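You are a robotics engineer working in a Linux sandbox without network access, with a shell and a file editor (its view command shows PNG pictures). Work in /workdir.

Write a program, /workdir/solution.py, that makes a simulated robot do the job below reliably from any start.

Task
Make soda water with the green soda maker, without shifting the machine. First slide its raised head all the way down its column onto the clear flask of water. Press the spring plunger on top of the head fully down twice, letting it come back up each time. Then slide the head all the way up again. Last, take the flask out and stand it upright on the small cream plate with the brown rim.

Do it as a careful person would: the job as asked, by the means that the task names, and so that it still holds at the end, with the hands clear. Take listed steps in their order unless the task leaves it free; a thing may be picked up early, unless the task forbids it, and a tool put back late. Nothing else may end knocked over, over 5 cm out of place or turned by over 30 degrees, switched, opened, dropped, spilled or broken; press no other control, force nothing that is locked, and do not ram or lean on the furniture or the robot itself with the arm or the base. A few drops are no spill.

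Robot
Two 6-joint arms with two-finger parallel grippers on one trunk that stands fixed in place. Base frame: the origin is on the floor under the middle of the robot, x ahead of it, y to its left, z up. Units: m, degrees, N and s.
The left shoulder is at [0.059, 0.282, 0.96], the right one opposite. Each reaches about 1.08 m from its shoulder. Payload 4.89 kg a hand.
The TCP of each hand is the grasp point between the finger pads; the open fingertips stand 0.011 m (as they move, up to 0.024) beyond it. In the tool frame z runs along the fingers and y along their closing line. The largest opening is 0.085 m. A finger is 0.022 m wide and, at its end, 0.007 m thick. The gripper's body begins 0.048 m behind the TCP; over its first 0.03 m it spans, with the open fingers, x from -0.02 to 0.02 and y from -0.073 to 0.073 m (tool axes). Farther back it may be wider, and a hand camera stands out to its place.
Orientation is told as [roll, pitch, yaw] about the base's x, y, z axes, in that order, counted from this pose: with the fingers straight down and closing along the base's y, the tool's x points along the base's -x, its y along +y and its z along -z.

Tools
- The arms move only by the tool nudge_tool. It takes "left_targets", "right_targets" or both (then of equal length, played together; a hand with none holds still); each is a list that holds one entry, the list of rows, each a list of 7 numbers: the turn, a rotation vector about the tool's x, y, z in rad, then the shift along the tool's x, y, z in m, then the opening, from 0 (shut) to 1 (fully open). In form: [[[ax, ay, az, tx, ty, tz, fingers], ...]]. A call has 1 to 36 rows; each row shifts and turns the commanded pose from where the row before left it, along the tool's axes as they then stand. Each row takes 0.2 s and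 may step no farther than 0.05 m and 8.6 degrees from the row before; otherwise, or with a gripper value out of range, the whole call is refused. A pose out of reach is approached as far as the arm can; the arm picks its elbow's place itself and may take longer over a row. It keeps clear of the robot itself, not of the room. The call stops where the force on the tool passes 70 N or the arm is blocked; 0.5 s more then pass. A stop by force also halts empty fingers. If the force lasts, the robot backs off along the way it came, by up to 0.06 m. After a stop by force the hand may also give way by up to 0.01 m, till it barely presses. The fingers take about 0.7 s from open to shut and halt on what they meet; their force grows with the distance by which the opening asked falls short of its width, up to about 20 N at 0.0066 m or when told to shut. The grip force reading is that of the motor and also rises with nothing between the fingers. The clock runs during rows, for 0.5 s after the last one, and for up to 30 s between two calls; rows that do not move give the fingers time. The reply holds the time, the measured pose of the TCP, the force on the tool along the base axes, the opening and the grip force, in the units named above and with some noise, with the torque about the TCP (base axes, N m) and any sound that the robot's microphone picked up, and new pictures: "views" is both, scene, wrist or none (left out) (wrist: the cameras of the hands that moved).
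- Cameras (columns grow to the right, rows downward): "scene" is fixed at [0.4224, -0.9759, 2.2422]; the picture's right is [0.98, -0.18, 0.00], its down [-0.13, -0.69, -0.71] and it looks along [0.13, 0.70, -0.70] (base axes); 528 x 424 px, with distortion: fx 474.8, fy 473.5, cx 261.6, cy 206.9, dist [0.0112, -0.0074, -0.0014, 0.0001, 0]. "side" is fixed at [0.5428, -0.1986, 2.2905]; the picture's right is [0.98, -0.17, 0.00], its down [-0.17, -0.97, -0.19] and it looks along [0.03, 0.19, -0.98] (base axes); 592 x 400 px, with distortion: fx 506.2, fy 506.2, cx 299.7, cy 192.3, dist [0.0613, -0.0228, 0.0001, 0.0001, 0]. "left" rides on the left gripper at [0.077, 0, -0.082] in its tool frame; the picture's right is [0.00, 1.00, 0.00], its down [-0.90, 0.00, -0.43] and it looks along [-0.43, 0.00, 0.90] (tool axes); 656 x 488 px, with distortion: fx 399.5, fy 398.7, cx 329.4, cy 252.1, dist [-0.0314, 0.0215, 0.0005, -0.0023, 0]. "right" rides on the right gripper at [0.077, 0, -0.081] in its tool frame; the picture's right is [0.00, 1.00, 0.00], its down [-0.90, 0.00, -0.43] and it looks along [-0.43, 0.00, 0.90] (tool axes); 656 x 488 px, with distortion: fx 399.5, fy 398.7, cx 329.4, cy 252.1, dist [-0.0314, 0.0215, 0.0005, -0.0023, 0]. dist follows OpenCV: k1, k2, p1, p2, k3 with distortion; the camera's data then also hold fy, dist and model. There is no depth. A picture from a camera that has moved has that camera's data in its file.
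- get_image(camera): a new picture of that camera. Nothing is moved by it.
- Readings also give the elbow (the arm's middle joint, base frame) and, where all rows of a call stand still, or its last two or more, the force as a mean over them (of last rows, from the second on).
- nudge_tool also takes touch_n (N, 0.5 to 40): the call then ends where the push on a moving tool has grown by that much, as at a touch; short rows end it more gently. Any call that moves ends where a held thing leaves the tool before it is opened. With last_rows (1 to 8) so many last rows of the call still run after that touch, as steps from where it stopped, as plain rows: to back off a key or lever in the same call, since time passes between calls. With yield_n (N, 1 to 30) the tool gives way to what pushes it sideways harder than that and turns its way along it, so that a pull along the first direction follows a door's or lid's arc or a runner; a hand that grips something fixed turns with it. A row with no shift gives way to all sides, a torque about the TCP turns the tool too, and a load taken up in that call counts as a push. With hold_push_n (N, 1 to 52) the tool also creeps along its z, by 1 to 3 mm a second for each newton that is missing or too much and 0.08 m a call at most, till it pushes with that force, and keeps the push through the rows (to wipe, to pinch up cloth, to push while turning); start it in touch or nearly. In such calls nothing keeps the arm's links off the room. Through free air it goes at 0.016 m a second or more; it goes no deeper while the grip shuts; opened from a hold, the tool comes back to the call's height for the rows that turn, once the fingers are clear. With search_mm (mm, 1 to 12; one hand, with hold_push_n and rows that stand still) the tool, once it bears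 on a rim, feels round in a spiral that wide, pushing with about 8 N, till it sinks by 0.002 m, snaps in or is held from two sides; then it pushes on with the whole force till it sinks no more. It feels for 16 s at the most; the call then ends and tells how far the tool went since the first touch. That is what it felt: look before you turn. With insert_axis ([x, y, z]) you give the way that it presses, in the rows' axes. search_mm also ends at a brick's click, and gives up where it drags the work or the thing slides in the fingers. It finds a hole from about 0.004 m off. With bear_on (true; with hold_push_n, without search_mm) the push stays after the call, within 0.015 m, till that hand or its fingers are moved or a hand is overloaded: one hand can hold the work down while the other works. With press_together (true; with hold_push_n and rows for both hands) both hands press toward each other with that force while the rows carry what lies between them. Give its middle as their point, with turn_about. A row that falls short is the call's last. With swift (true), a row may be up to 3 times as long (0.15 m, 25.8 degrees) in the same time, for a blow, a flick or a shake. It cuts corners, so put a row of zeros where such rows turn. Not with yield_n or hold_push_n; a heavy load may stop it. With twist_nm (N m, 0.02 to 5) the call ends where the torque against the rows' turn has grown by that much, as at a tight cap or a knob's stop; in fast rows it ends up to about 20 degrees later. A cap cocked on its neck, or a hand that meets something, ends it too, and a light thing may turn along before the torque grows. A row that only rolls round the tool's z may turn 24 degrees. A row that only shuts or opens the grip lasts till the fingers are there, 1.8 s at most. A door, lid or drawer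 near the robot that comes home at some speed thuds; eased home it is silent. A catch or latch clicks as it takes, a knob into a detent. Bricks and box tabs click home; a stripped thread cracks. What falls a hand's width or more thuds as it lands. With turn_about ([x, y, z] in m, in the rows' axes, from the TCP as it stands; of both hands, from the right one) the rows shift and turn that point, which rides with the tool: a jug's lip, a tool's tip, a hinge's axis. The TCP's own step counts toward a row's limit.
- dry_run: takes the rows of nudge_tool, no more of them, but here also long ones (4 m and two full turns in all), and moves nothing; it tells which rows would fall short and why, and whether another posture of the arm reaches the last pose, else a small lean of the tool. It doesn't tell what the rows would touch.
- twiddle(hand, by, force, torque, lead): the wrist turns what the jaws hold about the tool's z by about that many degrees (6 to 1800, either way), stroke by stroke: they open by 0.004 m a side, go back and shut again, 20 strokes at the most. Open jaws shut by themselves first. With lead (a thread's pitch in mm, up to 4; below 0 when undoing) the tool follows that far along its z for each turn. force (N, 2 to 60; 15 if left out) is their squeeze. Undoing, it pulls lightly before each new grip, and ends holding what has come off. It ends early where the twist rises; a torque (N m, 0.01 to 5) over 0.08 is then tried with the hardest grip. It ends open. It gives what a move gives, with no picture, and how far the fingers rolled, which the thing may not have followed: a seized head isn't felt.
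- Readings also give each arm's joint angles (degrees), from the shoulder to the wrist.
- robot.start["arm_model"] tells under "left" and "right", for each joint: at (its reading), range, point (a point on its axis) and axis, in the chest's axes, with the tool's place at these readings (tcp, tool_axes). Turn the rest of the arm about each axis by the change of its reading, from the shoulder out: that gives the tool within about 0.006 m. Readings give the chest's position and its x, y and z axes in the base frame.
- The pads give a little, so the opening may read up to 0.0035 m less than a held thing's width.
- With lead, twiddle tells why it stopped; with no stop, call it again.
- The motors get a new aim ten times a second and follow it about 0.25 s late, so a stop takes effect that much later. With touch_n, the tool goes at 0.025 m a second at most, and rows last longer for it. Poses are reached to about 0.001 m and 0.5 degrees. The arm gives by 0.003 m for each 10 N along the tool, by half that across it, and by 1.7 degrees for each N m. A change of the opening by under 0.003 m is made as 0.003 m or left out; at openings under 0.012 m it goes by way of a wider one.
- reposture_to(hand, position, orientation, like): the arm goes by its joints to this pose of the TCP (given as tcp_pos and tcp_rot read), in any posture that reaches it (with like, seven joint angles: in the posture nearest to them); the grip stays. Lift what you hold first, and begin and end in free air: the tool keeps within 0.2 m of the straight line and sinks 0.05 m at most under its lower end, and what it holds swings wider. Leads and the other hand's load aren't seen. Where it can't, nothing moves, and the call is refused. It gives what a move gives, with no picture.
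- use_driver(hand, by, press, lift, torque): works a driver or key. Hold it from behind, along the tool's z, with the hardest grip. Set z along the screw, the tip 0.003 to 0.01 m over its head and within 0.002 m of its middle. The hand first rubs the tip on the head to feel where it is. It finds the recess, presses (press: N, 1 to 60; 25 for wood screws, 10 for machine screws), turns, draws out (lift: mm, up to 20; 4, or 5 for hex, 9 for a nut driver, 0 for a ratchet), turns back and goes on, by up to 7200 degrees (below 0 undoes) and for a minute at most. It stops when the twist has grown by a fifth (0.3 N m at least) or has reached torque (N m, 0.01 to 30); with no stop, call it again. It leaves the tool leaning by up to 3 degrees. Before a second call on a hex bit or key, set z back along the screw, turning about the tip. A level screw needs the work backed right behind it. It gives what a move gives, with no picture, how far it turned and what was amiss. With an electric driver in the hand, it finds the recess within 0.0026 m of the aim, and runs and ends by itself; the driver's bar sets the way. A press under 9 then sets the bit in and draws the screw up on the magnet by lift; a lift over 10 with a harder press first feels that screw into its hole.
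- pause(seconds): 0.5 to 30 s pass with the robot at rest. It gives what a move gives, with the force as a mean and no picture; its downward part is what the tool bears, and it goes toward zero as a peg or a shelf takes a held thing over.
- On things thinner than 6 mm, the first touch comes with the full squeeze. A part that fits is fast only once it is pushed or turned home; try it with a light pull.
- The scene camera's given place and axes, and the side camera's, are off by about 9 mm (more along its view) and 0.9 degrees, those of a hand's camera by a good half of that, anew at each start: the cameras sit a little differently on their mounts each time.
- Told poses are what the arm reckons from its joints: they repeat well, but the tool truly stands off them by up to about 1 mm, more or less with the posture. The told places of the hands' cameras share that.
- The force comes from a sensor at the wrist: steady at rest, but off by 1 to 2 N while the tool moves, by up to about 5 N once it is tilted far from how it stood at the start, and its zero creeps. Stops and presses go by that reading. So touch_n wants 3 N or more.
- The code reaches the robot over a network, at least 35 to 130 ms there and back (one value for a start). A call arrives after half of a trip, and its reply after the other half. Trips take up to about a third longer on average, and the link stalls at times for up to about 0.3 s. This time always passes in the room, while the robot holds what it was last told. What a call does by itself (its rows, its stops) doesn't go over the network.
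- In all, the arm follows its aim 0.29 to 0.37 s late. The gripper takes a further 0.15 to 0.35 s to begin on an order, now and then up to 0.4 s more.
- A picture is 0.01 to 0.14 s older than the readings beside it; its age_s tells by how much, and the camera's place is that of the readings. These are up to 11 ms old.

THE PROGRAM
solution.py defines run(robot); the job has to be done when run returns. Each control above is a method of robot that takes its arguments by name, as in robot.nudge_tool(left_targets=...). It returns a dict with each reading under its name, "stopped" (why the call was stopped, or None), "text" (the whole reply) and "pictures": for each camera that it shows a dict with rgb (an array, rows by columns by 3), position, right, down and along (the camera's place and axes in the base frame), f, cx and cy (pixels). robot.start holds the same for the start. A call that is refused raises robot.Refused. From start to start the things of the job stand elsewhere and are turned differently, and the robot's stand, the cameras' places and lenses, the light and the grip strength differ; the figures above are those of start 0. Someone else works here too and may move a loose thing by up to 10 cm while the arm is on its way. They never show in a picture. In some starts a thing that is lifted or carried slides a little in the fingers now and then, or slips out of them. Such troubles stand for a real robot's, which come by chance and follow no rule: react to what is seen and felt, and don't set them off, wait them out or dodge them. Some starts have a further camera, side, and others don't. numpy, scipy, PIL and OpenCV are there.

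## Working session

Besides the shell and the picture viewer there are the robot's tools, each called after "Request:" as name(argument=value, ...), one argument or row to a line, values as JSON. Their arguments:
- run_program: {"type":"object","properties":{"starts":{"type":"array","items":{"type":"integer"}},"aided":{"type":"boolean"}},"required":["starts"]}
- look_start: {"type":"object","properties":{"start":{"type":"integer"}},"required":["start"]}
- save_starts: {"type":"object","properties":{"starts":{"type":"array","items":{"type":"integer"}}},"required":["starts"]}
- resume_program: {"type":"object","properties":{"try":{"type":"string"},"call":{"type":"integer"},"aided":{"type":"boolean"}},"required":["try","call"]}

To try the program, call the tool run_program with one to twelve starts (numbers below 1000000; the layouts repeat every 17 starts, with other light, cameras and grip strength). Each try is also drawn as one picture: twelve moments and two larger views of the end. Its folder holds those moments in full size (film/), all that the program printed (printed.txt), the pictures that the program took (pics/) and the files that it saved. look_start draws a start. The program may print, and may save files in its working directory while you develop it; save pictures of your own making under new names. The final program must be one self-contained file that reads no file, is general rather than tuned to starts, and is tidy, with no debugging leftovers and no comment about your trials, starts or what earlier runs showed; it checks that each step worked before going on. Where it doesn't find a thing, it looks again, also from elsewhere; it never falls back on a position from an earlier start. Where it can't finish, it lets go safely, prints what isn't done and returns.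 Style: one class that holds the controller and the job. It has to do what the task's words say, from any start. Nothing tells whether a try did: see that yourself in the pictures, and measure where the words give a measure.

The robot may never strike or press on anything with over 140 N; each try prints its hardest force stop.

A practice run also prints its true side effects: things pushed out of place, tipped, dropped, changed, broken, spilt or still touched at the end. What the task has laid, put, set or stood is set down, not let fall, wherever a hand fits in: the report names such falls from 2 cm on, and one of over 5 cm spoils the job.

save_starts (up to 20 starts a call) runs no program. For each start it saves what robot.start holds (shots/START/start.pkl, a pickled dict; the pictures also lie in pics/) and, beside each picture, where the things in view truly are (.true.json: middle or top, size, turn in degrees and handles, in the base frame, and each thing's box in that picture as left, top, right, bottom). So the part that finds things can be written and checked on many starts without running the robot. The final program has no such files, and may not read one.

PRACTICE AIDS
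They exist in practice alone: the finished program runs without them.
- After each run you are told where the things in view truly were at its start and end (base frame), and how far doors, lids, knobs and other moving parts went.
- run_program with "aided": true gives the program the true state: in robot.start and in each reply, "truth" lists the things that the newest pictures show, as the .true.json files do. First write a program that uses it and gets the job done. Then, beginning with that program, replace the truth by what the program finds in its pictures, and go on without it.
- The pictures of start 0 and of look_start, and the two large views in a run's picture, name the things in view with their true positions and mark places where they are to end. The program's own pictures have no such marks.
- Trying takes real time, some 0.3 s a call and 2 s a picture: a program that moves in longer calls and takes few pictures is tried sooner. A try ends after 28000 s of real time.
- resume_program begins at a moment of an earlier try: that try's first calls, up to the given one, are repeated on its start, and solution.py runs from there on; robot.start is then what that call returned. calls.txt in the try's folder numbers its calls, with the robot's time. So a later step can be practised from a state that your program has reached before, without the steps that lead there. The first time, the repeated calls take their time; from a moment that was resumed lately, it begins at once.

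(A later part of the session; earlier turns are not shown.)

```bash
cd /workdir; mkdir -p dev; cat > dev/summ.py <<'E'
import pickle, json, glob, sys, numpy as np
for i in range(17):
    s=pickle.load(open(f'shots/{i}/start.pkl','rb'))
    th={}
    for f in glob.glob(f'shots/{i}/pics/*.true.json'):
        for t in json.load(open(f))['things']: th[t['name']]=t
    print('==',i,list(s['pictures']), s['left_tcp_pos'], s['right_tcp_pos'], s['left_tcp_rot'], s['chest position'], {k:(p['rgb'].shape,p['f']) for k,p in s['pictures'].items()}, s['pictures']['scene']['position'])
    for n,t in th.items():
        print('   ',n,{k:v for k,v in t.items() if k not in('name','box','moves','axis')})
E
python3 dev/summ.py
```

```text
== 0 ['scene', 'right', 'left', 'side'] [0.513, 0.282, 1.2295] [0.5126, -0.282, 1.2296] [0.0, 0.0, 0.0] [0.0002, -0.0, 0.9598] {'scene': ((424, 528, 3), 474.8), 'right': ((488, 656, 3), 399.5), 'left': ((488, 656, 3), 399.5), 'side': ((400, 592, 3), 506.2)} [ 0.4224 -0.9759  2.2422]
    soda maker head {'centre': [0.762, 0.01, 1.336], 'handles': [[0.66, 0.01, 1.322]], 'now': 0.1584, 'shut_open': [0.0, 0.16]}
    soda maker plunger {'centre': [0.743, 0.01, 1.39], 'handles': [[0.743, 0.01, 1.396]], 'now': -0.0, 'shut_open': [0.0, 0.012]}
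    soda flask {'centre': [0.718, 0.01, 1.023], 'size': [0.074, 0.074, 0.19], 'yaw': 0.0, 'tilt': 0, 'foot_top_z': [0.928, 1.118]}
    side plate {'centre': [0.706, -0.23, 0.922], 'size': [0.19, 0.19, 0.024], 'yaw': -146.0, 'tilt': 0, 'foot_top_z': [0.91, 0.934]}
    espresso beaker {'centre': [0.72, 0.22, 0.953], 'size': [0.066, 0.063, 0.085], 'yaw': 0.0, 'tilt': 0, 'foot_top_z': [0.91, 0.995]}
    mug {'centre': [0.734, 0.412, 0.958], 'size': [0.117, 0.078, 0.095], 'yaw': 40.0, 'tilt': 0, 'foot_top_z': [0.91, 1.005], 'handles': [[0.774, 0.445, 0.964]]}
    water jug {'centre': [0.73, -0.5, 0.982], 'size': [0.173, 0.12, 0.145], 'yaw': 90.0, 'tilt': 0, 'foot_top_z': [0.91, 1.055], 'handles': [[0.73, -0.42, 0.99]]}
== 1 ['scene', 'right', 'left', 'side'] [0.5128, 0.282, 1.2292] [0.5128, -0.282, 1.2296] [0.0, 0.0, 0.0] [0.0, 0.0, 0.96] {'scene': ((424, 528, 3), 568.0), 'right': ((488, 656, 3), 399.5), 'left': ((488, 656, 3), 399.5), 'side': ((400, 592, 3), 516.9)} [0.2376 0.4409 2.1005]
    soda maker head {'centre': [0.712, -0.04, 1.336], 'handles': [[0.61, -0.04, 1.322]], 'now': 0.1584, 'shut_open': [0.0, 0.16]}
    soda maker plunger {'centre': [0.693, -0.04, 1.39], 'handles': [[0.693, -0.04, 1.396]], 'now': -0.0, 'shut_open': [0.0, 0.012]}
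    soda flask {'centre': [0.668, -0.04, 1.023], 'size': [0.074, 0.074, 0.19], 'yaw': 0.0, 'tilt': 0, 'foot_top_z': [0.928, 1.118]}
    side plate {'centre': [0.697, -0.279, 0.922], 'size': [0.19, 0.19, 0.024], 'yaw': -18.0, 'tilt': 0, 'foot_top_z': [0.91, 0.934]}
    mug {'centre': [0.684, 0.362, 0.958], 'size': [0.117, 0.078, 0.095], 'yaw': 40.0, 'tilt': 0, 'foot_top_z': [0.91, 1.005], 'handles': [[0.724, 0.395, 0.964]]}
    espresso beaker {'centre': [0.67, 0.17, 0.953], 'size': [0.066, 0.063, 0.085], 'yaw': 0.0, 'tilt': 0, 'foot_top_z': [0.91, 0.995]}
    soda maker {'centre': [0.723, -0.04, 1.125], 'size': [0.13, 0.24, 0.43], 'yaw': -90.0, 'tilt': 0, 'foot_top_z': [0.91, 1.34]}
    water jug {'centre': [0.68, -0.55, 0.982], 'size': [0.173, 0.12, 0.145], 'yaw': 90.0, 'tilt': 0, 'foot_top_z': [0.91, 1.055], 'handles': [[0.68, -0.47, 0.99]]}
    kettle lid {'centre': [0.911, 0.265, 1.125], 'handles': [[0.91, 0.281, 1.148]], 'pivot': [0.91, 0.206, 1.125], 'now': -0.0, 'shut_open': [0.0, 82.0]}
    kettle switch {'centre': [0.813, 0.213, 0.948], 'handles': [[0.809, 0.21, 0.952]], 'pivot': [0.847, 0.232, 0.948], 'now': 0.0, 'shut_open': [0.0, 14.0]}
    descaler drawer {'centre': [0.875, -0.363, 1.46], 'handles': [[0.785, -0.363, 1.458]], 'now': 0.0, 'shut_open': [0.0, 0.16]}
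    coffee filter drawer {'centre': [0.875, 0.163, 1.46], 'handles': [[0.785, 0.163, 1.458]], 'now': 0.0, 'shut_open': [0.0, 0.16]}
== 2 ['scene', 'right', 'left', 'side'] [0.5126, 0.282, 1.2294] [0.5125, -0.2824, 1.2297] [0.0, 0.0, 0.0] [-0.0001, 0.0001, 0.9601] {'scene': ((424, 528, 3), 554.3), 'right': ((488, 656, 3), 399.5), 'left': ((488, 656, 3), 399.5), 'side': ((400, 592, 3), 514.6)} [0.282  0.4838 2.0811]
    soda maker head {'centre': [0.712, 0.01, 1.336], 'handles': [[0.61, 0.01, 1.322]], 'now': 0.1584, 'shut_open': [0.0, 0.16]}
    soda maker plunger {'centre': [0.693, 0.01, 1.39], 'handles': [[0.693, 0.01, 1.396]], 'now': -0.0, 'shut_open': [0.0, 0.012]}
    soda flask {'centre': [0.668, 0.01, 1.023], 'size': [0.074, 0.074, 0.19], 'yaw': 0.0, 'tilt': 0, 'foot_top_z': [0.928, 1.118]}
    side plate {'centre': [0.727, -0.258, 0.922], 'size': [0.19, 0.19, 0.024], 'yaw': 37.0, 'tilt': 0, 'foot_top_z': [0.91, 0.934]}
    espresso beaker {'centre': [0.67, 0.22, 0.953], 'size': [0.066, 0.063, 0.085], 'yaw': 0.0, 'tilt': 0, 'foot_top_z': [0.91, 0.995]}
    mug {'centre': [0.684, 0.412, 0.958], 'size': [0.117, 0.078, 0.095], 'yaw': 40.0, 'tilt': 0, 'foot_top_z': [0.91, 1.005], 'handles': [[0.724, 0.445, 0.964]]}
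    water jug {'centre': [0.68, -0.5, 0.982], 'size': [0.173, 0.12, 0.145], 'yaw': 90.0, 'tilt': 0, 'foot_top_z': [0.91, 1.055], 'handles': [[0.68, -0.42, 0.99]]}
    kettle switch {'centre': [0.813, 0.263, 0.948], 'handles': [[0.809, 0.26, 0.952]], 'pivot': [0.847, 0.282, 0.948], 'now': 0.0, 'shut_open': [0.0, 14.0]}
    kettle lid {'centre': [0.911, 0.315, 1.125], 'handles': [[0.91, 0.331, 1.148]], 'pivot': [0.91, 0.256, 1.125], 'now': -0.0, 'shut_open': [0.0, 82.0]}
    soda maker {'centre': [0.723, 0.01, 1.125], 'size': [0.13, 0.24, 0.43], 'yaw': -90.0, 'tilt': 0, 'foot_top_z': [0.91, 1.34]}
    descaler drawer {'centre': [0.875, -0.313, 1.46], 'handles': [[0.785, -0.313, 1.458]], 'now': 0.0, 'shut_open': [0.0, 0.16]}
    coffee filter drawer {'centre': [0.875, 0.213, 1.46], 'handles': [[0.785, 0.213, 1.458]], 'now': 0.0, 'shut_open': [0.0, 0.16]}
== 3 ['scene', 'right', 'left', 'side'] [0.5127, 0.282, 1.2296] [0.5125, -0.2819, 1.2296] [0.0, 0.0, 0.0] [-0.0001, -0.0, 0.9602] {'scene': ((424, 528, 3), 476.0), 'right': ((488, 656, 3), 399.5), 'left': ((488, 656, 3), 399.5), 'side': ((400, 592, 3), 492.6)} [ 0.4694 -1.0203  2.1624]
    soda maker head {'centre': [0.712, 0.01, 1.336], 'handles': [[0.61, 0.01, 1.322]], 'now': 0.1584, 'shut_open': [0.0, 0.16]}
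    soda maker plunger {'centre': [0.693, 0.01, 1.39], 'handles': [[0.693, 0.01, 1.396]], 'now': -0.0, 'shut_open': [0.0, 0.012]}
    soda flask {'centre': [0.668, 0.01, 1.023], 'size': [0.074, 0.074, 0.19], 'yaw': 0.0, 'tilt': 0, 'foot_top_z': [0.928, 1.118]}
    side plate {'centre': [0.641, -0.194, 0.922], 'size': [0.19, 0.19, 0.024], 'yaw': 70.0, 'tilt': 0, 'foot_top_z': [0.91, 0.934]}
    espresso beaker {'centre': [0.67, 0.22, 0.953], 'size': [0.066, 0.063, 0.085], 'yaw': 0.0, 'tilt': 0, 'foot_top_z': [0.91, 0.995]}
    mug {'centre': [0.684, 0.412, 0.958], 'size': [0.117, 0.078, 0.095], 'yaw': 40.0, 'tilt': 0, 'foot_top_z': [0.91, 1.005], 'handles': [[0.724, 0.445, 0.964]]}
    water jug {'centre': [0.68, -0.5, 0.982], 'size': [0.173, 0.12, 0.145], 'yaw': 90.0, 'tilt': 0, 'foot_top_z': [0.91, 1.055], 'handles': [[0.68, -0.42, 0.99]]}
    kettle switch {'centre': [0.813, 0.263, 0.948], 'handles': [[0.809, 0.26, 0.952]], 'pivot': [0.847, 0.282, 0.948], 'now': 0.0, 'shut_open': [0.0, 14.0]}
    kettle lid {'centre': [0.911, 0.315, 1.125], 'handles': [[0.91, 0.331, 1.148]], 'pivot': [0.91, 0.256, 1.125], 'now': -0.0, 'shut_open': [0.0, 82.0]}
    soda maker {'centre': [0.723, 0.01, 1.125], 'size': [0.13, 0.24, 0.43], 'yaw': -90.0, 'tilt': 0, 'foot_top_z': [0.91, 1.34]}
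    descaler drawer {'centre': [0.875, -0.313, 1.46], 'handles': [[0.785, -0.313, 1.458]], 'now': 0.0, 'shut_open': [0.0, 0.16]}
    coffee filter drawer {'centre': [0.875, 0.213, 1.46], 'handles': [[0.785, 0.213, 1.458]], 'now': 0.0, 'shut_open': [0.0, 0.16]}
== 4 ['scene', 'right', 'left', 'side'] [0.5127, 0.2818, 1.2295] [0.5125, -0.2817, 1.2294] [0.0, 0.0, 0.0] [0.0002, 0.0001, 0.9601] {'scene': ((424, 528, 3), 579.2), 'right': ((488, 656, 3), 399.5), 'left': ((488, 656, 3), 399.5), 'side': ((400, 592, 3), 543.0)} [0.1704 0.7608 2.292 ]
    soda maker head {'centre': [0.712, -0.04, 1.336], 'handles': [[0.61, -0.04, 1.322]], 'now': 0.1584, 'shut_open': [0.0, 0.16]}
    soda maker plunger {'centre': [0.693, -0.04, 1.39], 'handles': [[0.693, -0.04, 1.396]], 'now': -0.0, 'shut_open': [0.0, 0.012]}
    soda flask {'centre': [0.668, -0.04, 1.023], 'size': [0.074, 0.074, 0.19], 'yaw': 0.0, 'tilt': 0, 'foot_top_z': [0.928, 1.118]}
    side plate {'centre': [0.68, -0.268, 0.922], 'size': [0.19, 0.19, 0.024], 'yaw': 150.0, 'tilt': 0, 'foot_top_z': [0.91, 0.934]}
    mug {'centre': [0.684, 0.362, 0.958], 'size': [0.117, 0.078, 0.095], 'yaw': 40.0, 'tilt': 0, 'foot_top_z': [0.91, 1.005], 'handles': [[0.724, 0.395, 0.964]]}
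    espresso beaker {'centre': [0.67, 0.17, 0.953], 'size': [0.066, 0.063, 0.085], 'yaw': 0.0, 'tilt': 0, 'foot_top_z': [0.91, 0.995]}
    soda maker {'centre': [0.723, -0.04, 1.125], 'size': [0.13, 0.24, 0.43], 'yaw': -90.0, 'tilt': 0, 'foot_top_z': [0.91, 1.34]}
    water jug {'centre': [0.68, -0.55, 0.982], 'size': [0.173, 0.12, 0.145], 'yaw': 90.0, 'tilt': 0, 'foot_top_z': [0.91, 1.055], 'handles': [[0.68, -0.47, 0.99]]}
    kettle lid {'centre': [0.911, 0.265, 1.125], 'handles': [[0.91, 0.281, 1.148]], 'pivot': [0.91, 0.206, 1.125], 'now': -0.0, 'shut_open': [0.0, 82.0]}
    kettle switch {'centre': [0.813, 0.213, 0.948], 'handles': [[0.809, 0.21, 0.952]], 'pivot': [0.847, 0.232, 0.948], 'now': 0.0, 'shut_open': [0.0, 14.0]}
    descaler drawer {'centre': [0.875, -0.363, 1.46], 'handles': [[0.785, -0.363, 1.458]], 'now': 0.0, 'shut_open': [0.0, 0.16]}
    coffee filter drawer {'centre': [0.875, 0.163, 1.46], 'handles': [[0.785, 0.163, 1.458]], 'now': 0.0, 'shut_open': [0.0, 0.16]}
== 5 ['scene', 'right', 'left', 'side'] [0.5126, 0.2822, 1.2294] [0.5126, -0.2819, 1.2292] [0.0, 0.0, 0.0] [0.0001, -0.0, 0.96] {'scene': ((424, 528, 3), 459.2), 'right': ((488, 656, 3), 399.5), 'left': ((488, 656, 3), 399.5), 'side': ((400, 592, 3), 541.0)} [0.857  0.6974 1.9193]
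    soda maker head {'centre': [0.762, 0.01, 1.336], 'handles': [[0.66, 0.01, 1.322]], 'now': 0.1584, 'shut_open': [0.0, 0.16]}
    soda maker plunger {'centre': [0.743, 0.01, 1.39], 'handles': [[0.743, 0.01, 1.396]], 'now': -0.0, 'shut_open': [0.0, 0.012]}
    soda flask {'centre': [0.718, 0.01, 1.023], 'size': [0.074, 0.074, 0.19], 'yaw': 0.0, 'tilt': 0, 'foot_top_z': [0.928, 1.118]}
    side plate {'centre': [0.743, -0.234, 0.922], 'size': [0.19, 0.19, 0.024], 'yaw': 164.0, 'tilt': 0, 'foot_top_z': [0.91, 0.934]}
    espresso beaker {'centre': [0.72, 0.22, 0.953], 'size': [0.066, 0.063, 0.085], 'yaw': 0.0, 'tilt': 0, 'foot_top_z': [0.91, 0.995]}
    mug {'centre': [0.734, 0.412, 0.958], 'size': [0.117, 0.078, 0.095], 'yaw': 40.0, 'tilt': 0, 'foot_top_z': [0.91, 1.005], 'handles': [[0.774, 0.445, 0.964]]}
    water jug {'centre': [0.73, -0.5, 0.982], 'size': [0.173, 0.12, 0.145], 'yaw': 90.0, 'tilt': 0, 'foot_top_z': [0.91, 1.055], 'handles': [[0.73, -0.42, 0.99]]}
== 6 ['scene', 'right', 'left', 'side'] [0.5128, 0.2819, 1.2294] [0.5123, -0.2815, 1.2292] [0.0, 0.0, 0.0] [-0.0, 0.0, 0.9599] {'scene': ((424, 528, 3), 579.2), 'right': ((488, 656, 3), 399.5), 'left': ((488, 656, 3), 399.5), 'side': ((400, 592, 3), 549.3)} [ 0.4707 -1.4378  2.2213]
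    soda maker head {'centre': [0.762, 0.01, 1.336], 'handles': [[0.66, 0.01, 1.322]], 'now': 0.1584, 'shut_open': [0.0, 0.16]}
    soda maker plunger {'centre': [0.743, 0.01, 1.39], 'handles': [[0.743, 0.01, 1.396]], 'now': -0.0, 'shut_open': [0.0, 0.012]}
    soda flask {'centre': [0.718, 0.01, 1.023], 'size': [0.074, 0.074, 0.19], 'yaw': 0.0, 'tilt': 0, 'foot_top_z': [0.928, 1.118]}
    side plate {'centre': [0.729, -0.192, 0.922], 'size': [0.19, 0.19, 0.024], 'yaw': 180.0, 'tilt': 0, 'foot_top_z': [0.91, 0.934]}
    espresso beaker {'centre': [0.72, 0.22, 0.953], 'size': [0.066, 0.063, 0.085], 'yaw': 0.0, 'tilt': 0, 'foot_top_z': [0.91, 0.995]}
    mug {'centre': [0.734, 0.412, 0.958], 'size': [0.117, 0.078, 0.095], 'yaw': 40.0, 'tilt': 0, 'foot_top_z': [0.91, 1.005], 'handles': [[0.774, 0.445, 0.964]]}
    water jug {'centre': [0.73, -0.5, 0.982], 'size': [0.173, 0.12, 0.145], 'yaw': 90.0, 'tilt': 0, 'foot_top_z': [0.91, 1.055], 'handles': [[0.73, -0.42, 0.99]]}
== 7 ['scene', 'right', 'left', 'side'] [0.5128, 0.2819, 1.2296] [0.5123, -0.2827, 1.2292] [0.0, 0.0, 0.0] [-0.0001, -0.0001, 0.9599] {'scene': ((424, 528, 3), 349.6), 'right': ((488, 656, 3), 399.5), 'left': ((488, 656, 3), 399.5), 'side': ((400, 592, 3), 549.3)} [ 0.5791 -0.7393  1.9967]
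    soda maker head {'centre': [0.762, -0.04, 1.336], 'handles': [[0.66, -0.04, 1.322]], 'now': 0.1584, 'shut_open': [0.0, 0.16]}
    soda maker plunger {'centre': [0.743, -0.04, 1.39], 'handles': [[0.743, -0.04, 1.396]], 'now': -0.0, 'shut_open': [0.0, 0.012]}
    soda flask {'centre': [0.718, -0.04, 1.023], 'size': [0.074, 0.074, 0.19], 'yaw': 0.0, 'tilt': 0, 'foot_top_z': [0.928, 1.118]}
    side plate {'centre': [0.726, -0.26, 0.922], 'size': [0.19, 0.19, 0.024], 'yaw': -89.0, 'tilt': 0, 'foot_top_z': [0.91, 0.934]}
    mug {'centre': [0.734, 0.362, 0.958], 'size': [0.117, 0.078, 0.095], 'yaw': 40.0, 'tilt': 0, 'foot_top_z': [0.91, 1.005], 'handles': [[0.774, 0.395, 0.964]]}
    espresso beaker {'centre': [0.72, 0.17, 0.953], 'size': [0.066, 0.063, 0.085], 'yaw': 0.0, 'tilt': 0, 'foot_top_z': [0.91, 0.995]}
    water jug {'centre': [0.73, -0.55, 0.982], 'size': [0.173, 0.12, 0.145], 'yaw': 90.0, 'tilt': 0, 'foot_top_z': [0.91, 1.055], 'handles': [[0.73, -0.47, 0.99]]}
    soda maker {'centre': [0.773, -0.04, 1.125], 'size': [0.13, 0.24, 0.43], 'yaw': -90.0, 'tilt': 0, 'foot_top_z': [0.91, 1.34]}
== 8 ['scene', 'right', 'left', 'side'] [0.5128, 0.282, 1.2293] [0.5127, -0.2812, 1.2301] [0.0, 0.1, 0.0] [0.0001, 0.0001, 0.96] {'scene': ((424, 528, 3), 447.4), 'right': ((488, 656, 3), 399.5), 'left': ((488, 656, 3), 399.5), 'side': ((400, 592, 3), 508.0)} [0.8455 0.7448 1.8589]
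    soda maker head {'centre': [0.762, 0.01, 1.336], 'handles': [[0.66, 0.01, 1.322]], 'now': 0.1584, 'shut_open': [0.0, 0.16]}
    soda maker plunger {'centre': [0.743, 0.01, 1.39], 'handles': [[0.743, 0.01, 1.396]], 'now': -0.0, 'shut_open': [0.0, 0.012]}
    soda flask {'centre': [0.718, 0.01, 1.023], 'size': [0.074, 0.074, 0.19], 'yaw': 0.0, 'tilt': 0, 'foot_top_z': [0.928, 1.118]}
    side plate {'centre': [0.744, -0.23, 0.922], 'size': [0.19, 0.19, 0.024], 'yaw': 105.0, 'tilt': 0, 'foot_top_z': [0.91, 0.934]}
    espresso beaker {'centre': [0.72, 0.22, 0.953], 'size': [0.066, 0.063, 0.085], 'yaw': 0.0, 'tilt': 0, 'foot_top_z': [0.91, 0.995]}
    mug {'centre': [0.734, 0.412, 0.958], 'size': [0.117, 0.078, 0.095], 'yaw': 40.0, 'tilt': 0, 'foot_top_z': [0.91, 1.005], 'handles': [[0.774, 0.445, 0.964]]}
    water jug {'centre': [0.73, -0.5, 0.982], 'size': [0.173, 0.12, 0.145], 'yaw': 90.0, 'tilt': 0, 'foot_top_z': [0.91, 1.055], 'handles': [[0.73, -0.42, 0.99]]}
== 9 ['scene', 'right', 'left', 'side'] [0.5127, 0.282, 1.2296] [0.512, -0.282, 1.2289] [0.0, 0.0, 0.0] [-0.0002, -0.0001, 0.9599] {'scene': ((424, 528, 3), 448.0), 'right': ((488, 656, 3), 399.5), 'left': ((488, 656, 3), 399.5), 'side': ((400, 592, 3), 505.8)} [ 0.6229 -1.185   1.9939]
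    soda maker head {'centre': [0.762, 0.01, 1.336], 'handles': [[0.66, 0.01, 1.322]], 'now': 0.1584, 'shut_open': [0.0, 0.16]}
    soda maker plunger {'centre': [0.743, 0.01, 1.39], 'handles': [[0.743, 0.01, 1.396]], 'now': -0.0, 'shut_open': [0.0, 0.012]}
    soda flask {'centre': [0.718, 0.01, 1.023], 'size': [0.074, 0.074, 0.19], 'yaw': 0.0, 'tilt': 0, 'foot_top_z': [0.928, 1.118]}
    side plate {'centre': [0.693, -0.247, 0.922], 'size': [0.19, 0.19, 0.024], 'yaw': 110.0, 'tilt': 0, 'foot_top_z': [0.91, 0.934]}
    espresso beaker {'centre': [0.72, 0.22, 0.953], 'size': [0.066, 0.063, 0.085], 'yaw': 0.0, 'tilt': 0, 'foot_top_z': [0.91, 0.995]}
    mug {'centre': [0.734, 0.412, 0.958], 'size': [0.117, 0.078, 0.095], 'yaw': 40.0, 'tilt': 0, 'foot_top_z': [0.91, 1.005], 'handles': [[0.774, 0.445, 0.964]]}
    water jug {'centre': [0.73, -0.5, 0.982], 'size': [0.173, 0.12, 0.145], 'yaw': 90.0, 'tilt': 0, 'foot_top_z': [0.91, 1.055], 'handles': [[0.73, -0.42, 0.99]]}
== 10 ['scene', 'right', 'left', 'side'] [0.5128, 0.2819, 1.2295] [0.5124, -0.2817, 1.2297] [0.0, 0.0, 0.0] [0.0001, 0.0, 0.96] {'scene': ((424, 528, 3), 357.3), 'right': ((488, 656, 3), 399.5), 'left': ((488, 656, 3), 399.5), 'side': ((400, 592, 3), 549.3)} [ 0.5618 -0.6673  2.0978]
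    soda maker head {'centre': [0.762, 0.01, 1.336], 'handles': [[0.66, 0.01, 1.322]], 'now': 0.1584, 'shut_open': [0.0, 0.16]}
    soda maker plunger {'centre': [0.743, 0.01, 1.39], 'handles': [[0.743, 0.01, 1.396]], 'now': -0.0, 'shut_open': [0.0, 0.012]}
    soda flask {'centre': [0.718, 0.01, 1.023], 'size': [0.074, 0.074, 0.19], 'yaw': 0.0, 'tilt': 0, 'foot_top_z': [0.928, 1.118]}
    side plate {'centre': [0.714, -0.295, 0.922], 'size': [0.19, 0.19, 0.024], 'yaw': 176.0, 'tilt': 0, 'foot_top_z': [0.91, 0.934]}
    espresso beaker {'centre': [0.72, 0.22, 0.953], 'size': [0.066, 0.063, 0.085], 'yaw': 0.0, 'tilt': 0, 'foot_top_z': [0.91, 0.995]}
    mug {'centre': [0.734, 0.412, 0.958], 'size': [0.117, 0.078, 0.095], 'yaw': 40.0, 'tilt': 0, 'foot_top_z': [0.91, 1.005], 'handles': [[0.774, 0.445, 0.964]]}
    water jug {'centre': [0.73, -0.5, 0.982], 'size': [0.173, 0.12, 0.145], 'yaw': 90.0, 'tilt': 0, 'foot_top_z': [0.91, 1.055], 'handles': [[0.73, -0.42, 0.99]]}
== 11 ['scene', 'right', 'left', 'side'] [0.5128, 0.2815, 1.2297] [0.5127, -0.2825, 1.2298] [0.0, 0.0, 0.0] [0.0001, -0.0, 0.9601] {'scene': ((424, 528, 3), 438.8), 'right': ((488, 656, 3), 399.5), 'left': ((488, 656, 3), 399.5), 'side': ((400, 592, 3), 522.0)} [0.8731 0.7469 1.8142]
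    soda maker head {'centre': [0.762, -0.04, 1.336], 'handles': [[0.66, -0.04, 1.322]], 'now': 0.1584, 'shut_open': [0.0, 0.16]}
    soda maker plunger {'centre': [0.743, -0.04, 1.39], 'handles': [[0.743, -0.04, 1.396]], 'now': -0.0, 'shut_open': [0.0, 0.012]}
    soda flask {'centre': [0.718, -0.04, 1.023], 'size': [0.074, 0.074, 0.19], 'yaw': 0.0, 'tilt': 0, 'foot_top_z': [0.928, 1.118]}
    side plate {'centre': [0.684, -0.315, 0.922], 'size': [0.19, 0.19, 0.024], 'yaw': 106.0, 'tilt': 0, 'foot_top_z': [0.91, 0.934]}
    mug {'centre': [0.734, 0.362, 0.958], 'size': [0.117, 0.078, 0.095], 'yaw': 40.0, 'tilt': 0, 'foot_top_z': [0.91, 1.005], 'handles': [[0.774, 0.395, 0.964]]}
    espresso beaker {'centre': [0.72, 0.17, 0.953], 'size': [0.066, 0.063, 0.085], 'yaw': 0.0, 'tilt': 0, 'foot_top_z': [0.91, 0.995]}
    water jug {'centre': [0.73, -0.55, 0.982], 'size': [0.173, 0.12, 0.145], 'yaw': 90.0, 'tilt': 0, 'foot_top_z': [0.91, 1.055], 'handles': [[0.73, -0.47, 0.99]]}
    soda maker {'centre': [0.773, -0.04, 1.125], 'size': [0.13, 0.24, 0.43], 'yaw': -90.0, 'tilt': 0, 'foot_top_z': [0.91, 1.34]}
== 12 ['scene', 'right', 'left', 'side'] [0.5128, 0.2817, 1.2296] [0.5127, -0.282, 1.2295] [0.0, 0.0, 0.0] [0.0001, -0.0, 0.96] {'scene': ((424, 528, 3), 517.0), 'right': ((488, 656, 3), 399.5), 'left': ((488, 656, 3), 399.5), 'side': ((400, 592, 3), 549.3)} [0.1117 0.4699 2.0189]
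    soda maker head {'centre': [0.712, 0.01, 1.336], 'handles': [[0.61, 0.01, 1.322]], 'now': 0.1584, 'shut_open': [0.0, 0.16]}
    soda maker plunger {'centre': [0.693, 0.01, 1.39], 'handles': [[0.693, 0.01, 1.396]], 'now': -0.0, 'shut_open': [0.0, 0.012]}
    soda flask {'centre': [0.668, 0.01, 1.023], 'size': [0.074, 0.074, 0.19], 'yaw': 0.0, 'tilt': 0, 'foot_top_z': [0.928, 1.118]}
    side plate {'centre': [0.651, -0.199, 0.922], 'size': [0.19, 0.19, 0.024], 'yaw': -18.0, 'tilt': 0, 'foot_top_z': [0.91, 0.934]}
    espresso beaker {'centre': [0.67, 0.22, 0.953], 'size': [0.066, 0.063, 0.085], 'yaw': 0.0, 'tilt': 0, 'foot_top_z': [0.91, 0.995]}
    mug {'centre': [0.684, 0.412, 0.958], 'size': [0.117, 0.078, 0.095], 'yaw': 40.0, 'tilt': 0, 'foot_top_z': [0.91, 1.005], 'handles': [[0.724, 0.445, 0.964]]}
    water jug {'centre': [0.68, -0.5, 0.982], 'size': [0.173, 0.12, 0.145], 'yaw': 90.0, 'tilt': 0, 'foot_top_z': [0.91, 1.055], 'handles': [[0.68, -0.42, 0.99]]}
    kettle switch {'centre': [0.813, 0.263, 0.948], 'handles': [[0.809, 0.26, 0.952]], 'pivot': [0.847, 0.282, 0.948], 'now': 0.0, 'shut_open': [0.0, 14.0]}
    kettle lid {'centre': [0.911, 0.315, 1.125], 'handles': [[0.91, 0.331, 1.148]], 'pivot': [0.91, 0.256, 1.125], 'now': -0.0, 'shut_open': [0.0, 82.0]}
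    soda maker {'centre': [0.723, 0.01, 1.125], 'size': [0.13, 0.24, 0.43], 'yaw': -90.0, 'tilt': 0, 'foot_top_z': [0.91, 1.34]}
    descaler drawer {'centre': [0.875, -0.313, 1.46], 'handles': [[0.785, -0.313, 1.458]], 'now': 0.0, 'shut_open': [0.0, 0.16]}
    coffee filter drawer {'centre': [0.875, 0.213, 1.46], 'handles': [[0.785, 0.213, 1.458]], 'now': 0.0, 'shut_open': [0.0, 0.16]}
== 13 ['scene', 'right', 'left', 'side'] [0.5126, 0.2821, 1.2296] [0.5127, -0.282, 1.23] [0.0, 0.0, 0.0] [0.0001, -0.0001, 0.9599] {'scene': ((424, 528, 3), 358.8), 'right': ((488, 656, 3), 399.5), 'left': ((488, 656, 3), 399.5), 'side': ((400, 592, 3), 549.3)} [ 0.6736 -0.6846  2.077 ]
    soda maker head {'centre': [0.762, 0.01, 1.336], 'handles': [[0.66, 0.01, 1.322]], 'now': 0.1584, 'shut_open': [0.0, 0.16]}
    soda maker plunger {'centre': [0.743, 0.01, 1.39], 'handles': [[0.743, 0.01, 1.396]], 'now': -0.0, 'shut_open': [0.0, 0.012]}
    soda flask {'centre': [0.718, 0.01, 1.023], 'size': [0.074, 0.074, 0.19], 'yaw': 0.0, 'tilt': 0, 'foot_top_z': [0.928, 1.118]}
    side plate {'centre': [0.718, -0.292, 0.922], 'size': [0.19, 0.19, 0.024], 'yaw': 178.0, 'tilt': 0, 'foot_top_z': [0.91, 0.934]}
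    espresso beaker {'centre': [0.72, 0.22, 0.953], 'size': [0.066, 0.063, 0.085], 'yaw': 0.0, 'tilt': 0, 'foot_top_z': [0.91, 0.995]}
    mug {'centre': [0.734, 0.412, 0.958], 'size': [0.117, 0.078, 0.095], 'yaw': 40.0, 'tilt': 0, 'foot_top_z': [0.91, 1.005], 'handles': [[0.774, 0.445, 0.964]]}
    water jug {'centre': [0.73, -0.5, 0.982], 'size': [0.173, 0.12, 0.145], 'yaw': 90.0, 'tilt': 0, 'foot_top_z': [0.91, 1.055], 'handles': [[0.73, -0.42, 0.99]]}
== 14 ['scene', 'right', 'left', 'side'] [0.5127, 0.2819, 1.2296] [0.5128, -0.2818, 1.2293] [0.0, 0.0, 0.0] [0.0, 0.0001, 0.96] {'scene': ((424, 528, 3), 473.5), 'right': ((488, 656, 3), 399.5), 'left': ((488, 656, 3), 399.5), 'side': ((400, 592, 3), 532.9)} [ 0.6483 -1.0373  2.1982]
    soda maker head {'centre': [0.762, 0.01, 1.336], 'handles': [[0.66, 0.01, 1.322]], 'now': 0.1584, 'shut_open': [0.0, 0.16]}
    soda maker plunger {'centre': [0.743, 0.01, 1.39], 'handles': [[0.743, 0.01, 1.396]], 'now': -0.0, 'shut_open': [0.0, 0.012]}
    soda flask {'centre': [0.718, 0.01, 1.023], 'size': [0.074, 0.074, 0.19], 'yaw': 0.0, 'tilt': 0, 'foot_top_z': [0.928, 1.118]}
    side plate {'centre': [0.719, -0.238, 0.922], 'size': [0.19, 0.19, 0.024], 'yaw': 42.0, 'tilt': 0, 'foot_top_z': [0.91, 0.934]}
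    espresso beaker {'centre': [0.72, 0.22, 0.953], 'size': [0.066, 0.063, 0.085], 'yaw': 0.0, 'tilt': 0, 'foot_top_z': [0.91, 0.995]}
    mug {'centre': [0.734, 0.412, 0.958], 'size': [0.117, 0.078, 0.095], 'yaw': 40.0, 'tilt': 0, 'foot_top_z': [0.91, 1.005], 'handles': [[0.774, 0.445, 0.964]]}
    water jug {'centre': [0.73, -0.5, 0.982], 'size': [0.173, 0.12, 0.145], 'yaw': 90.0, 'tilt': 0, 'foot_top_z': [0.91, 1.055], 'handles': [[0.73, -0.42, 0.99]]}
== 15 ['scene', 'right', 'left', 'side'] [0.5127, 0.2819, 1.2296] [0.5123, -0.2824, 1.2293] [0.0, 0.0, 0.0] [0.0001, 0.0001, 0.9601] {'scene': ((424, 528, 3), 349.6), 'right': ((488, 656, 3), 399.5), 'left': ((488, 656, 3), 399.5), 'side': ((400, 592, 3), 549.3)} [ 0.3971 -0.6744  2.0902]
    soda maker head {'centre': [0.812, -0.04, 1.336], 'handles': [[0.71, -0.04, 1.322]], 'now': 0.1584, 'shut_open': [0.0, 0.16]}
    soda maker plunger {'centre': [0.793, -0.04, 1.39], 'handles': [[0.793, -0.04, 1.396]], 'now': -0.0, 'shut_open': [0.0, 0.012]}
    soda flask {'centre': [0.768, -0.04, 1.023], 'size': [0.074, 0.074, 0.19], 'yaw': 0.0, 'tilt': 0, 'foot_top_z': [0.928, 1.118]}
    side plate {'centre': [0.744, -0.321, 0.922], 'size': [0.19, 0.19, 0.024], 'yaw': -114.0, 'tilt': 0, 'foot_top_z': [0.91, 0.934]}
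    mug {'centre': [0.784, 0.362, 0.958], 'size': [0.117, 0.078, 0.095], 'yaw': 40.0, 'tilt': 0, 'foot_top_z': [0.91, 1.005], 'handles': [[0.824, 0.395, 0.964]]}
    espresso beaker {'centre': [0.77, 0.17, 0.953], 'size': [0.066, 0.063, 0.085], 'yaw': 0.0, 'tilt': 0, 'foot_top_z': [0.91, 0.995]}
== 16 ['scene', 'right', 'left', 'side'] [0.513, 0.2818, 1.2293] [0.513, -0.282, 1.2295] [0.0, 0.0, -0.1] [-0.0001, -0.0, 0.9601] {'scene': ((424, 528, 3), 333.2), 'right': ((488, 656, 3), 399.5), 'left': ((488, 656, 3), 399.5), 'side': ((400, 592, 3), 504.9)} [ 0.4908 -0.7697  1.9472]
    soda maker head {'centre': [0.762, 0.01, 1.336], 'handles': [[0.66, 0.01, 1.322]], 'now': 0.1584, 'shut_open': [0.0, 0.16]}
    soda maker plunger {'centre': [0.743, 0.01, 1.39], 'handles': [[0.743, 0.01, 1.396]], 'now': -0.0, 'shut_open': [0.0, 0.012]}
    soda flask {'centre': [0.718, 0.01, 1.023], 'size': [0.074, 0.074, 0.19], 'yaw': 0.0, 'tilt': 0, 'foot_top_z': [0.928, 1.118]}
    side plate {'centre': [0.779, -0.253, 0.922], 'size': [0.19, 0.19, 0.024], 'yaw': 98.0, 'tilt': 0, 'foot_top_z': [0.91, 0.934]}
    espresso beaker {'centre': [0.72, 0.22, 0.953], 'size': [0.066, 0.063, 0.085], 'yaw': 0.0, 'tilt': 0, 'foot_top_z': [0.91, 0.995]}
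    mug {'centre': [0.734, 0.412, 0.958], 'size': [0.117, 0.078, 0.095], 'yaw': 40.0, 'tilt': 0, 'foot_top_z': [0.91, 1.005], 'handles': [[0.774, 0.445, 0.964]]}
    water jug {'centre': [0.73, -0.5, 0.982], 'size': [0.173, 0.12, 0.145], 'yaw': 90.0, 'tilt': 0, 'foot_top_z': [0.91, 1.055], 'handles': [[0.73, -0.42, 0.99]]}
```

```bash
cd /workdir; cat > dev/mont.py <<'E'
import pickle, numpy as np, cv2
from PIL import Image
def sheet(ids,cam,name,w=528,h=424,cols=3):
    ims=[]
    for i in ids:
        s=pickle.load(open(f'shots/{i}/start.pkl','rb'))
        if cam in s['pictures']:
            im=cv2.resize(s['pictures'][cam]['rgb'],(w,h),interpolation=cv2.INTER_AREA)
        else: im=np.zeros((h,w,3),np.uint8)
        im=im.copy(); cv2.putText(im,str(i),(5,25),0,0.8,(255,255,0),2); ims.append(im)
    while len(ims)%cols: ims.append(np.zeros((h,w,3),np.uint8))
    Image.fromarray(np.vstack([np.hstack(ims[k:k+cols]) for k in range(0,len(ims),cols)])).save(name)
sheet(range(0,9),'scene','dev/sc_a.png'); sheet(range(9,17),'scene','dev/sc_b.png')
sheet(range(0,9),'right','dev/r_a.png'); sheet(range(9,17),'right','dev/r_b.png')
sheet(range(0,9),'left','dev/l_a.png'); sheet(range(9,17),'left','dev/l_b.png')
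E
python3 dev/mont.py
```

```text
(no output)
```

View /workdir/dev/sc_a.png

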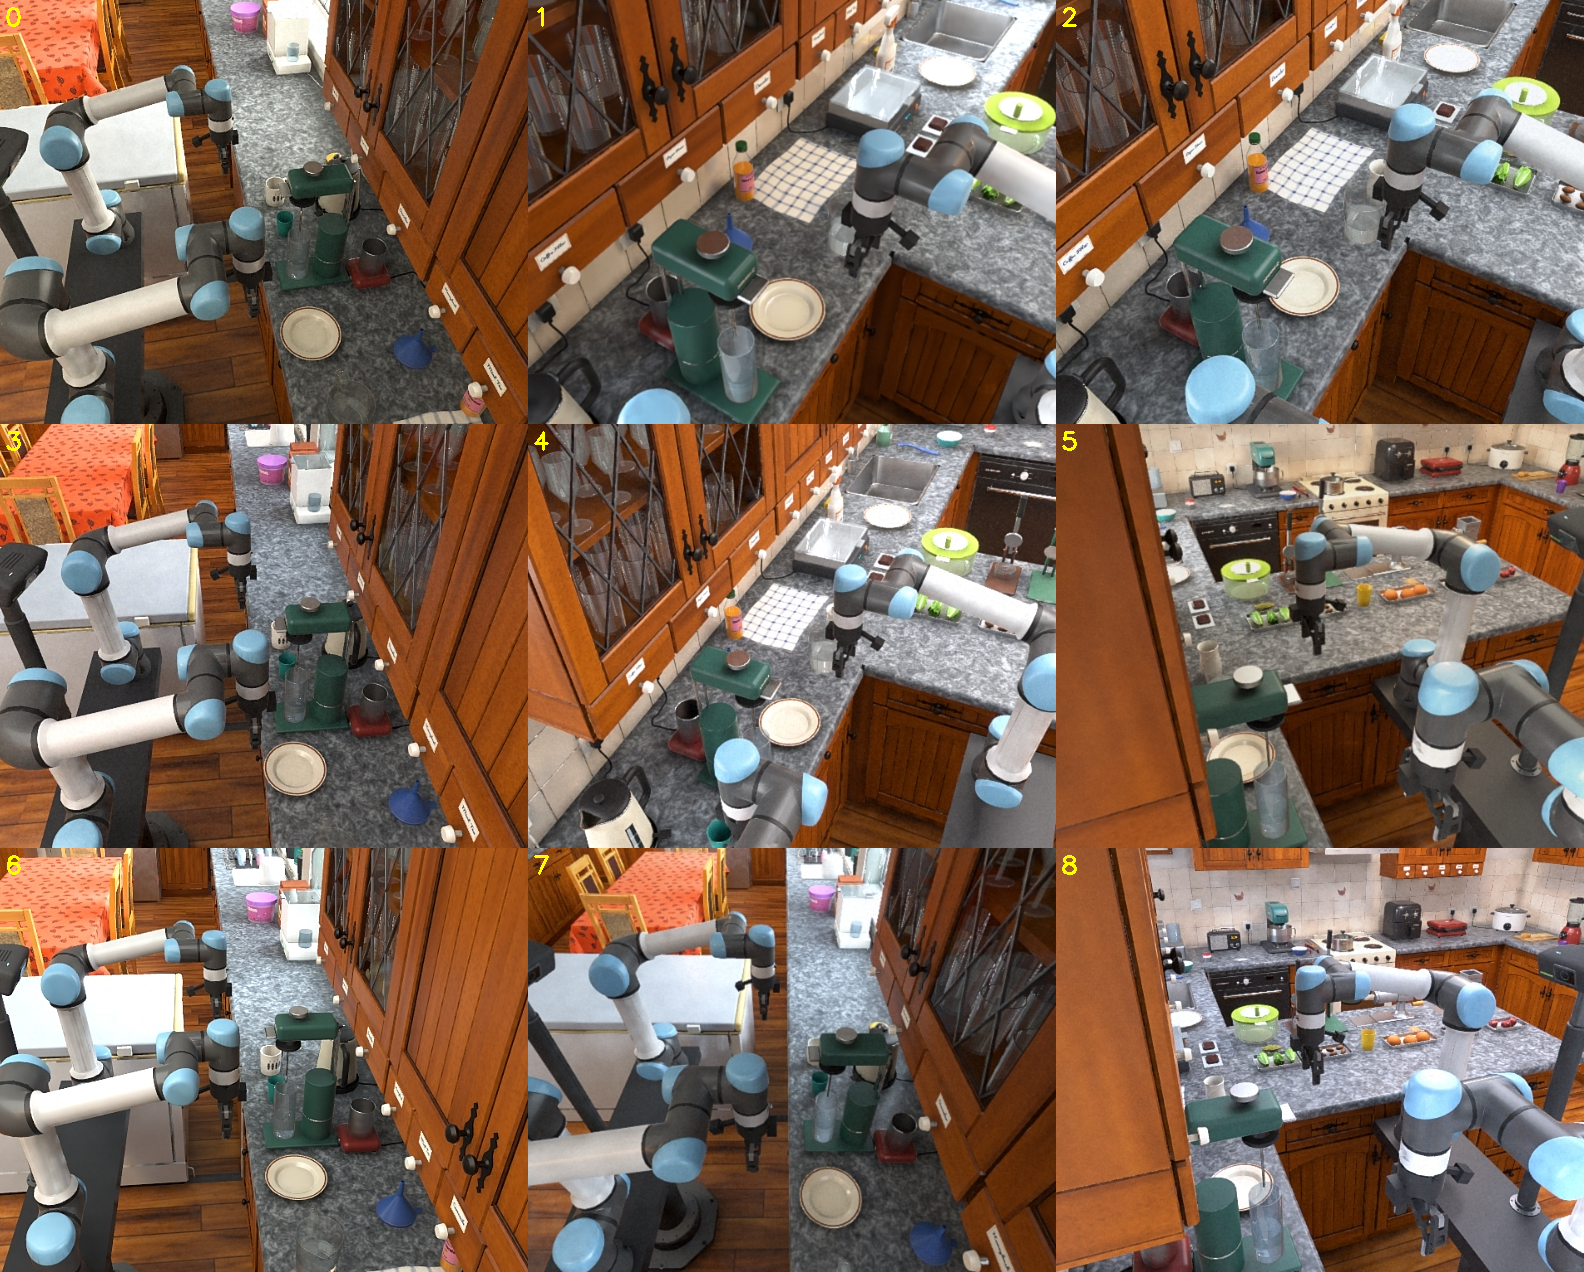

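View /workdir/dev/r_a.png

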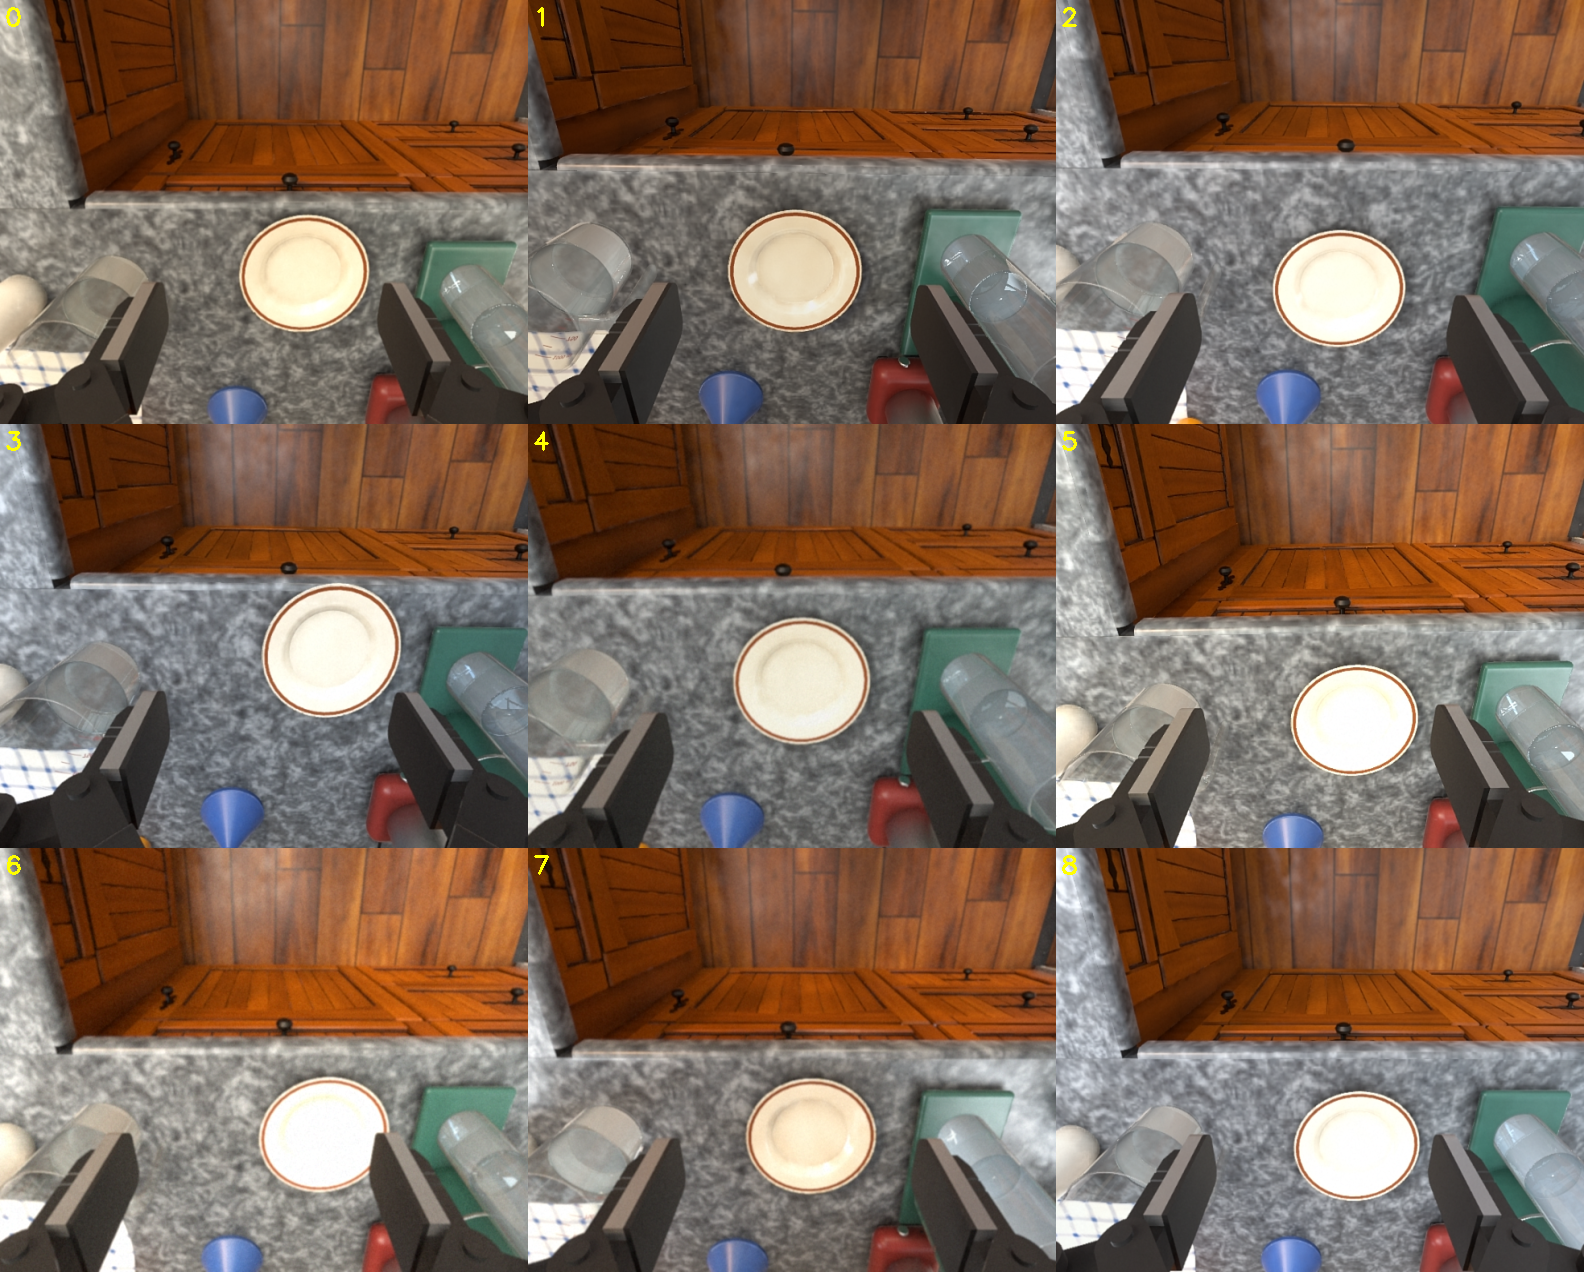

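```bash
cd /workdir; cat > dev/zoom.py <<'E'
import pickle, numpy as np, cv2, json
from PIL import Image
def proj(p,X):
    d=np.asarray(X)-p['position']; z=d@p['along']
    return p['cx']+p['f']*(d@p['right'])/z, p['cy']+p['fy']*(d@p['down'])/z, z
ims=[]
for i in [1,2,8,7,16,12]:
    s=pickle.load(open(f'shots/{i}/start.pkl','rb')); p=s['pictures']['scene']
    th={t['name']:t for t in json.load(open(f'shots/{i}/pics/000_scene.true.json'))['things']}
    c=np.array(th['soda maker head']['centre']); c[2]=1.16
    u,v,z=proj(p,c); r=int(0.28*p['f']/z)
    im=cv2.copyMakeBorder(p['rgb'],200,200,200,200,cv2.BORDER_CONSTANT)
    u=int(u)+200;v=int(v)+200
    im=cv2.resize(im[v-r:v+r,u-int(r*.8):u+int(r*.8)],(520,650),interpolation=cv2.INTER_CUBIC)
    ims.append((255*(im/255.)**0.75).astype(np.uint8))
Image.fromarray(np.vstack([np.hstack(ims[:3]),np.hstack(ims[3:])])).save('dev/z.png')
E
python3 dev/zoom.py
```

```text
(no output)
```

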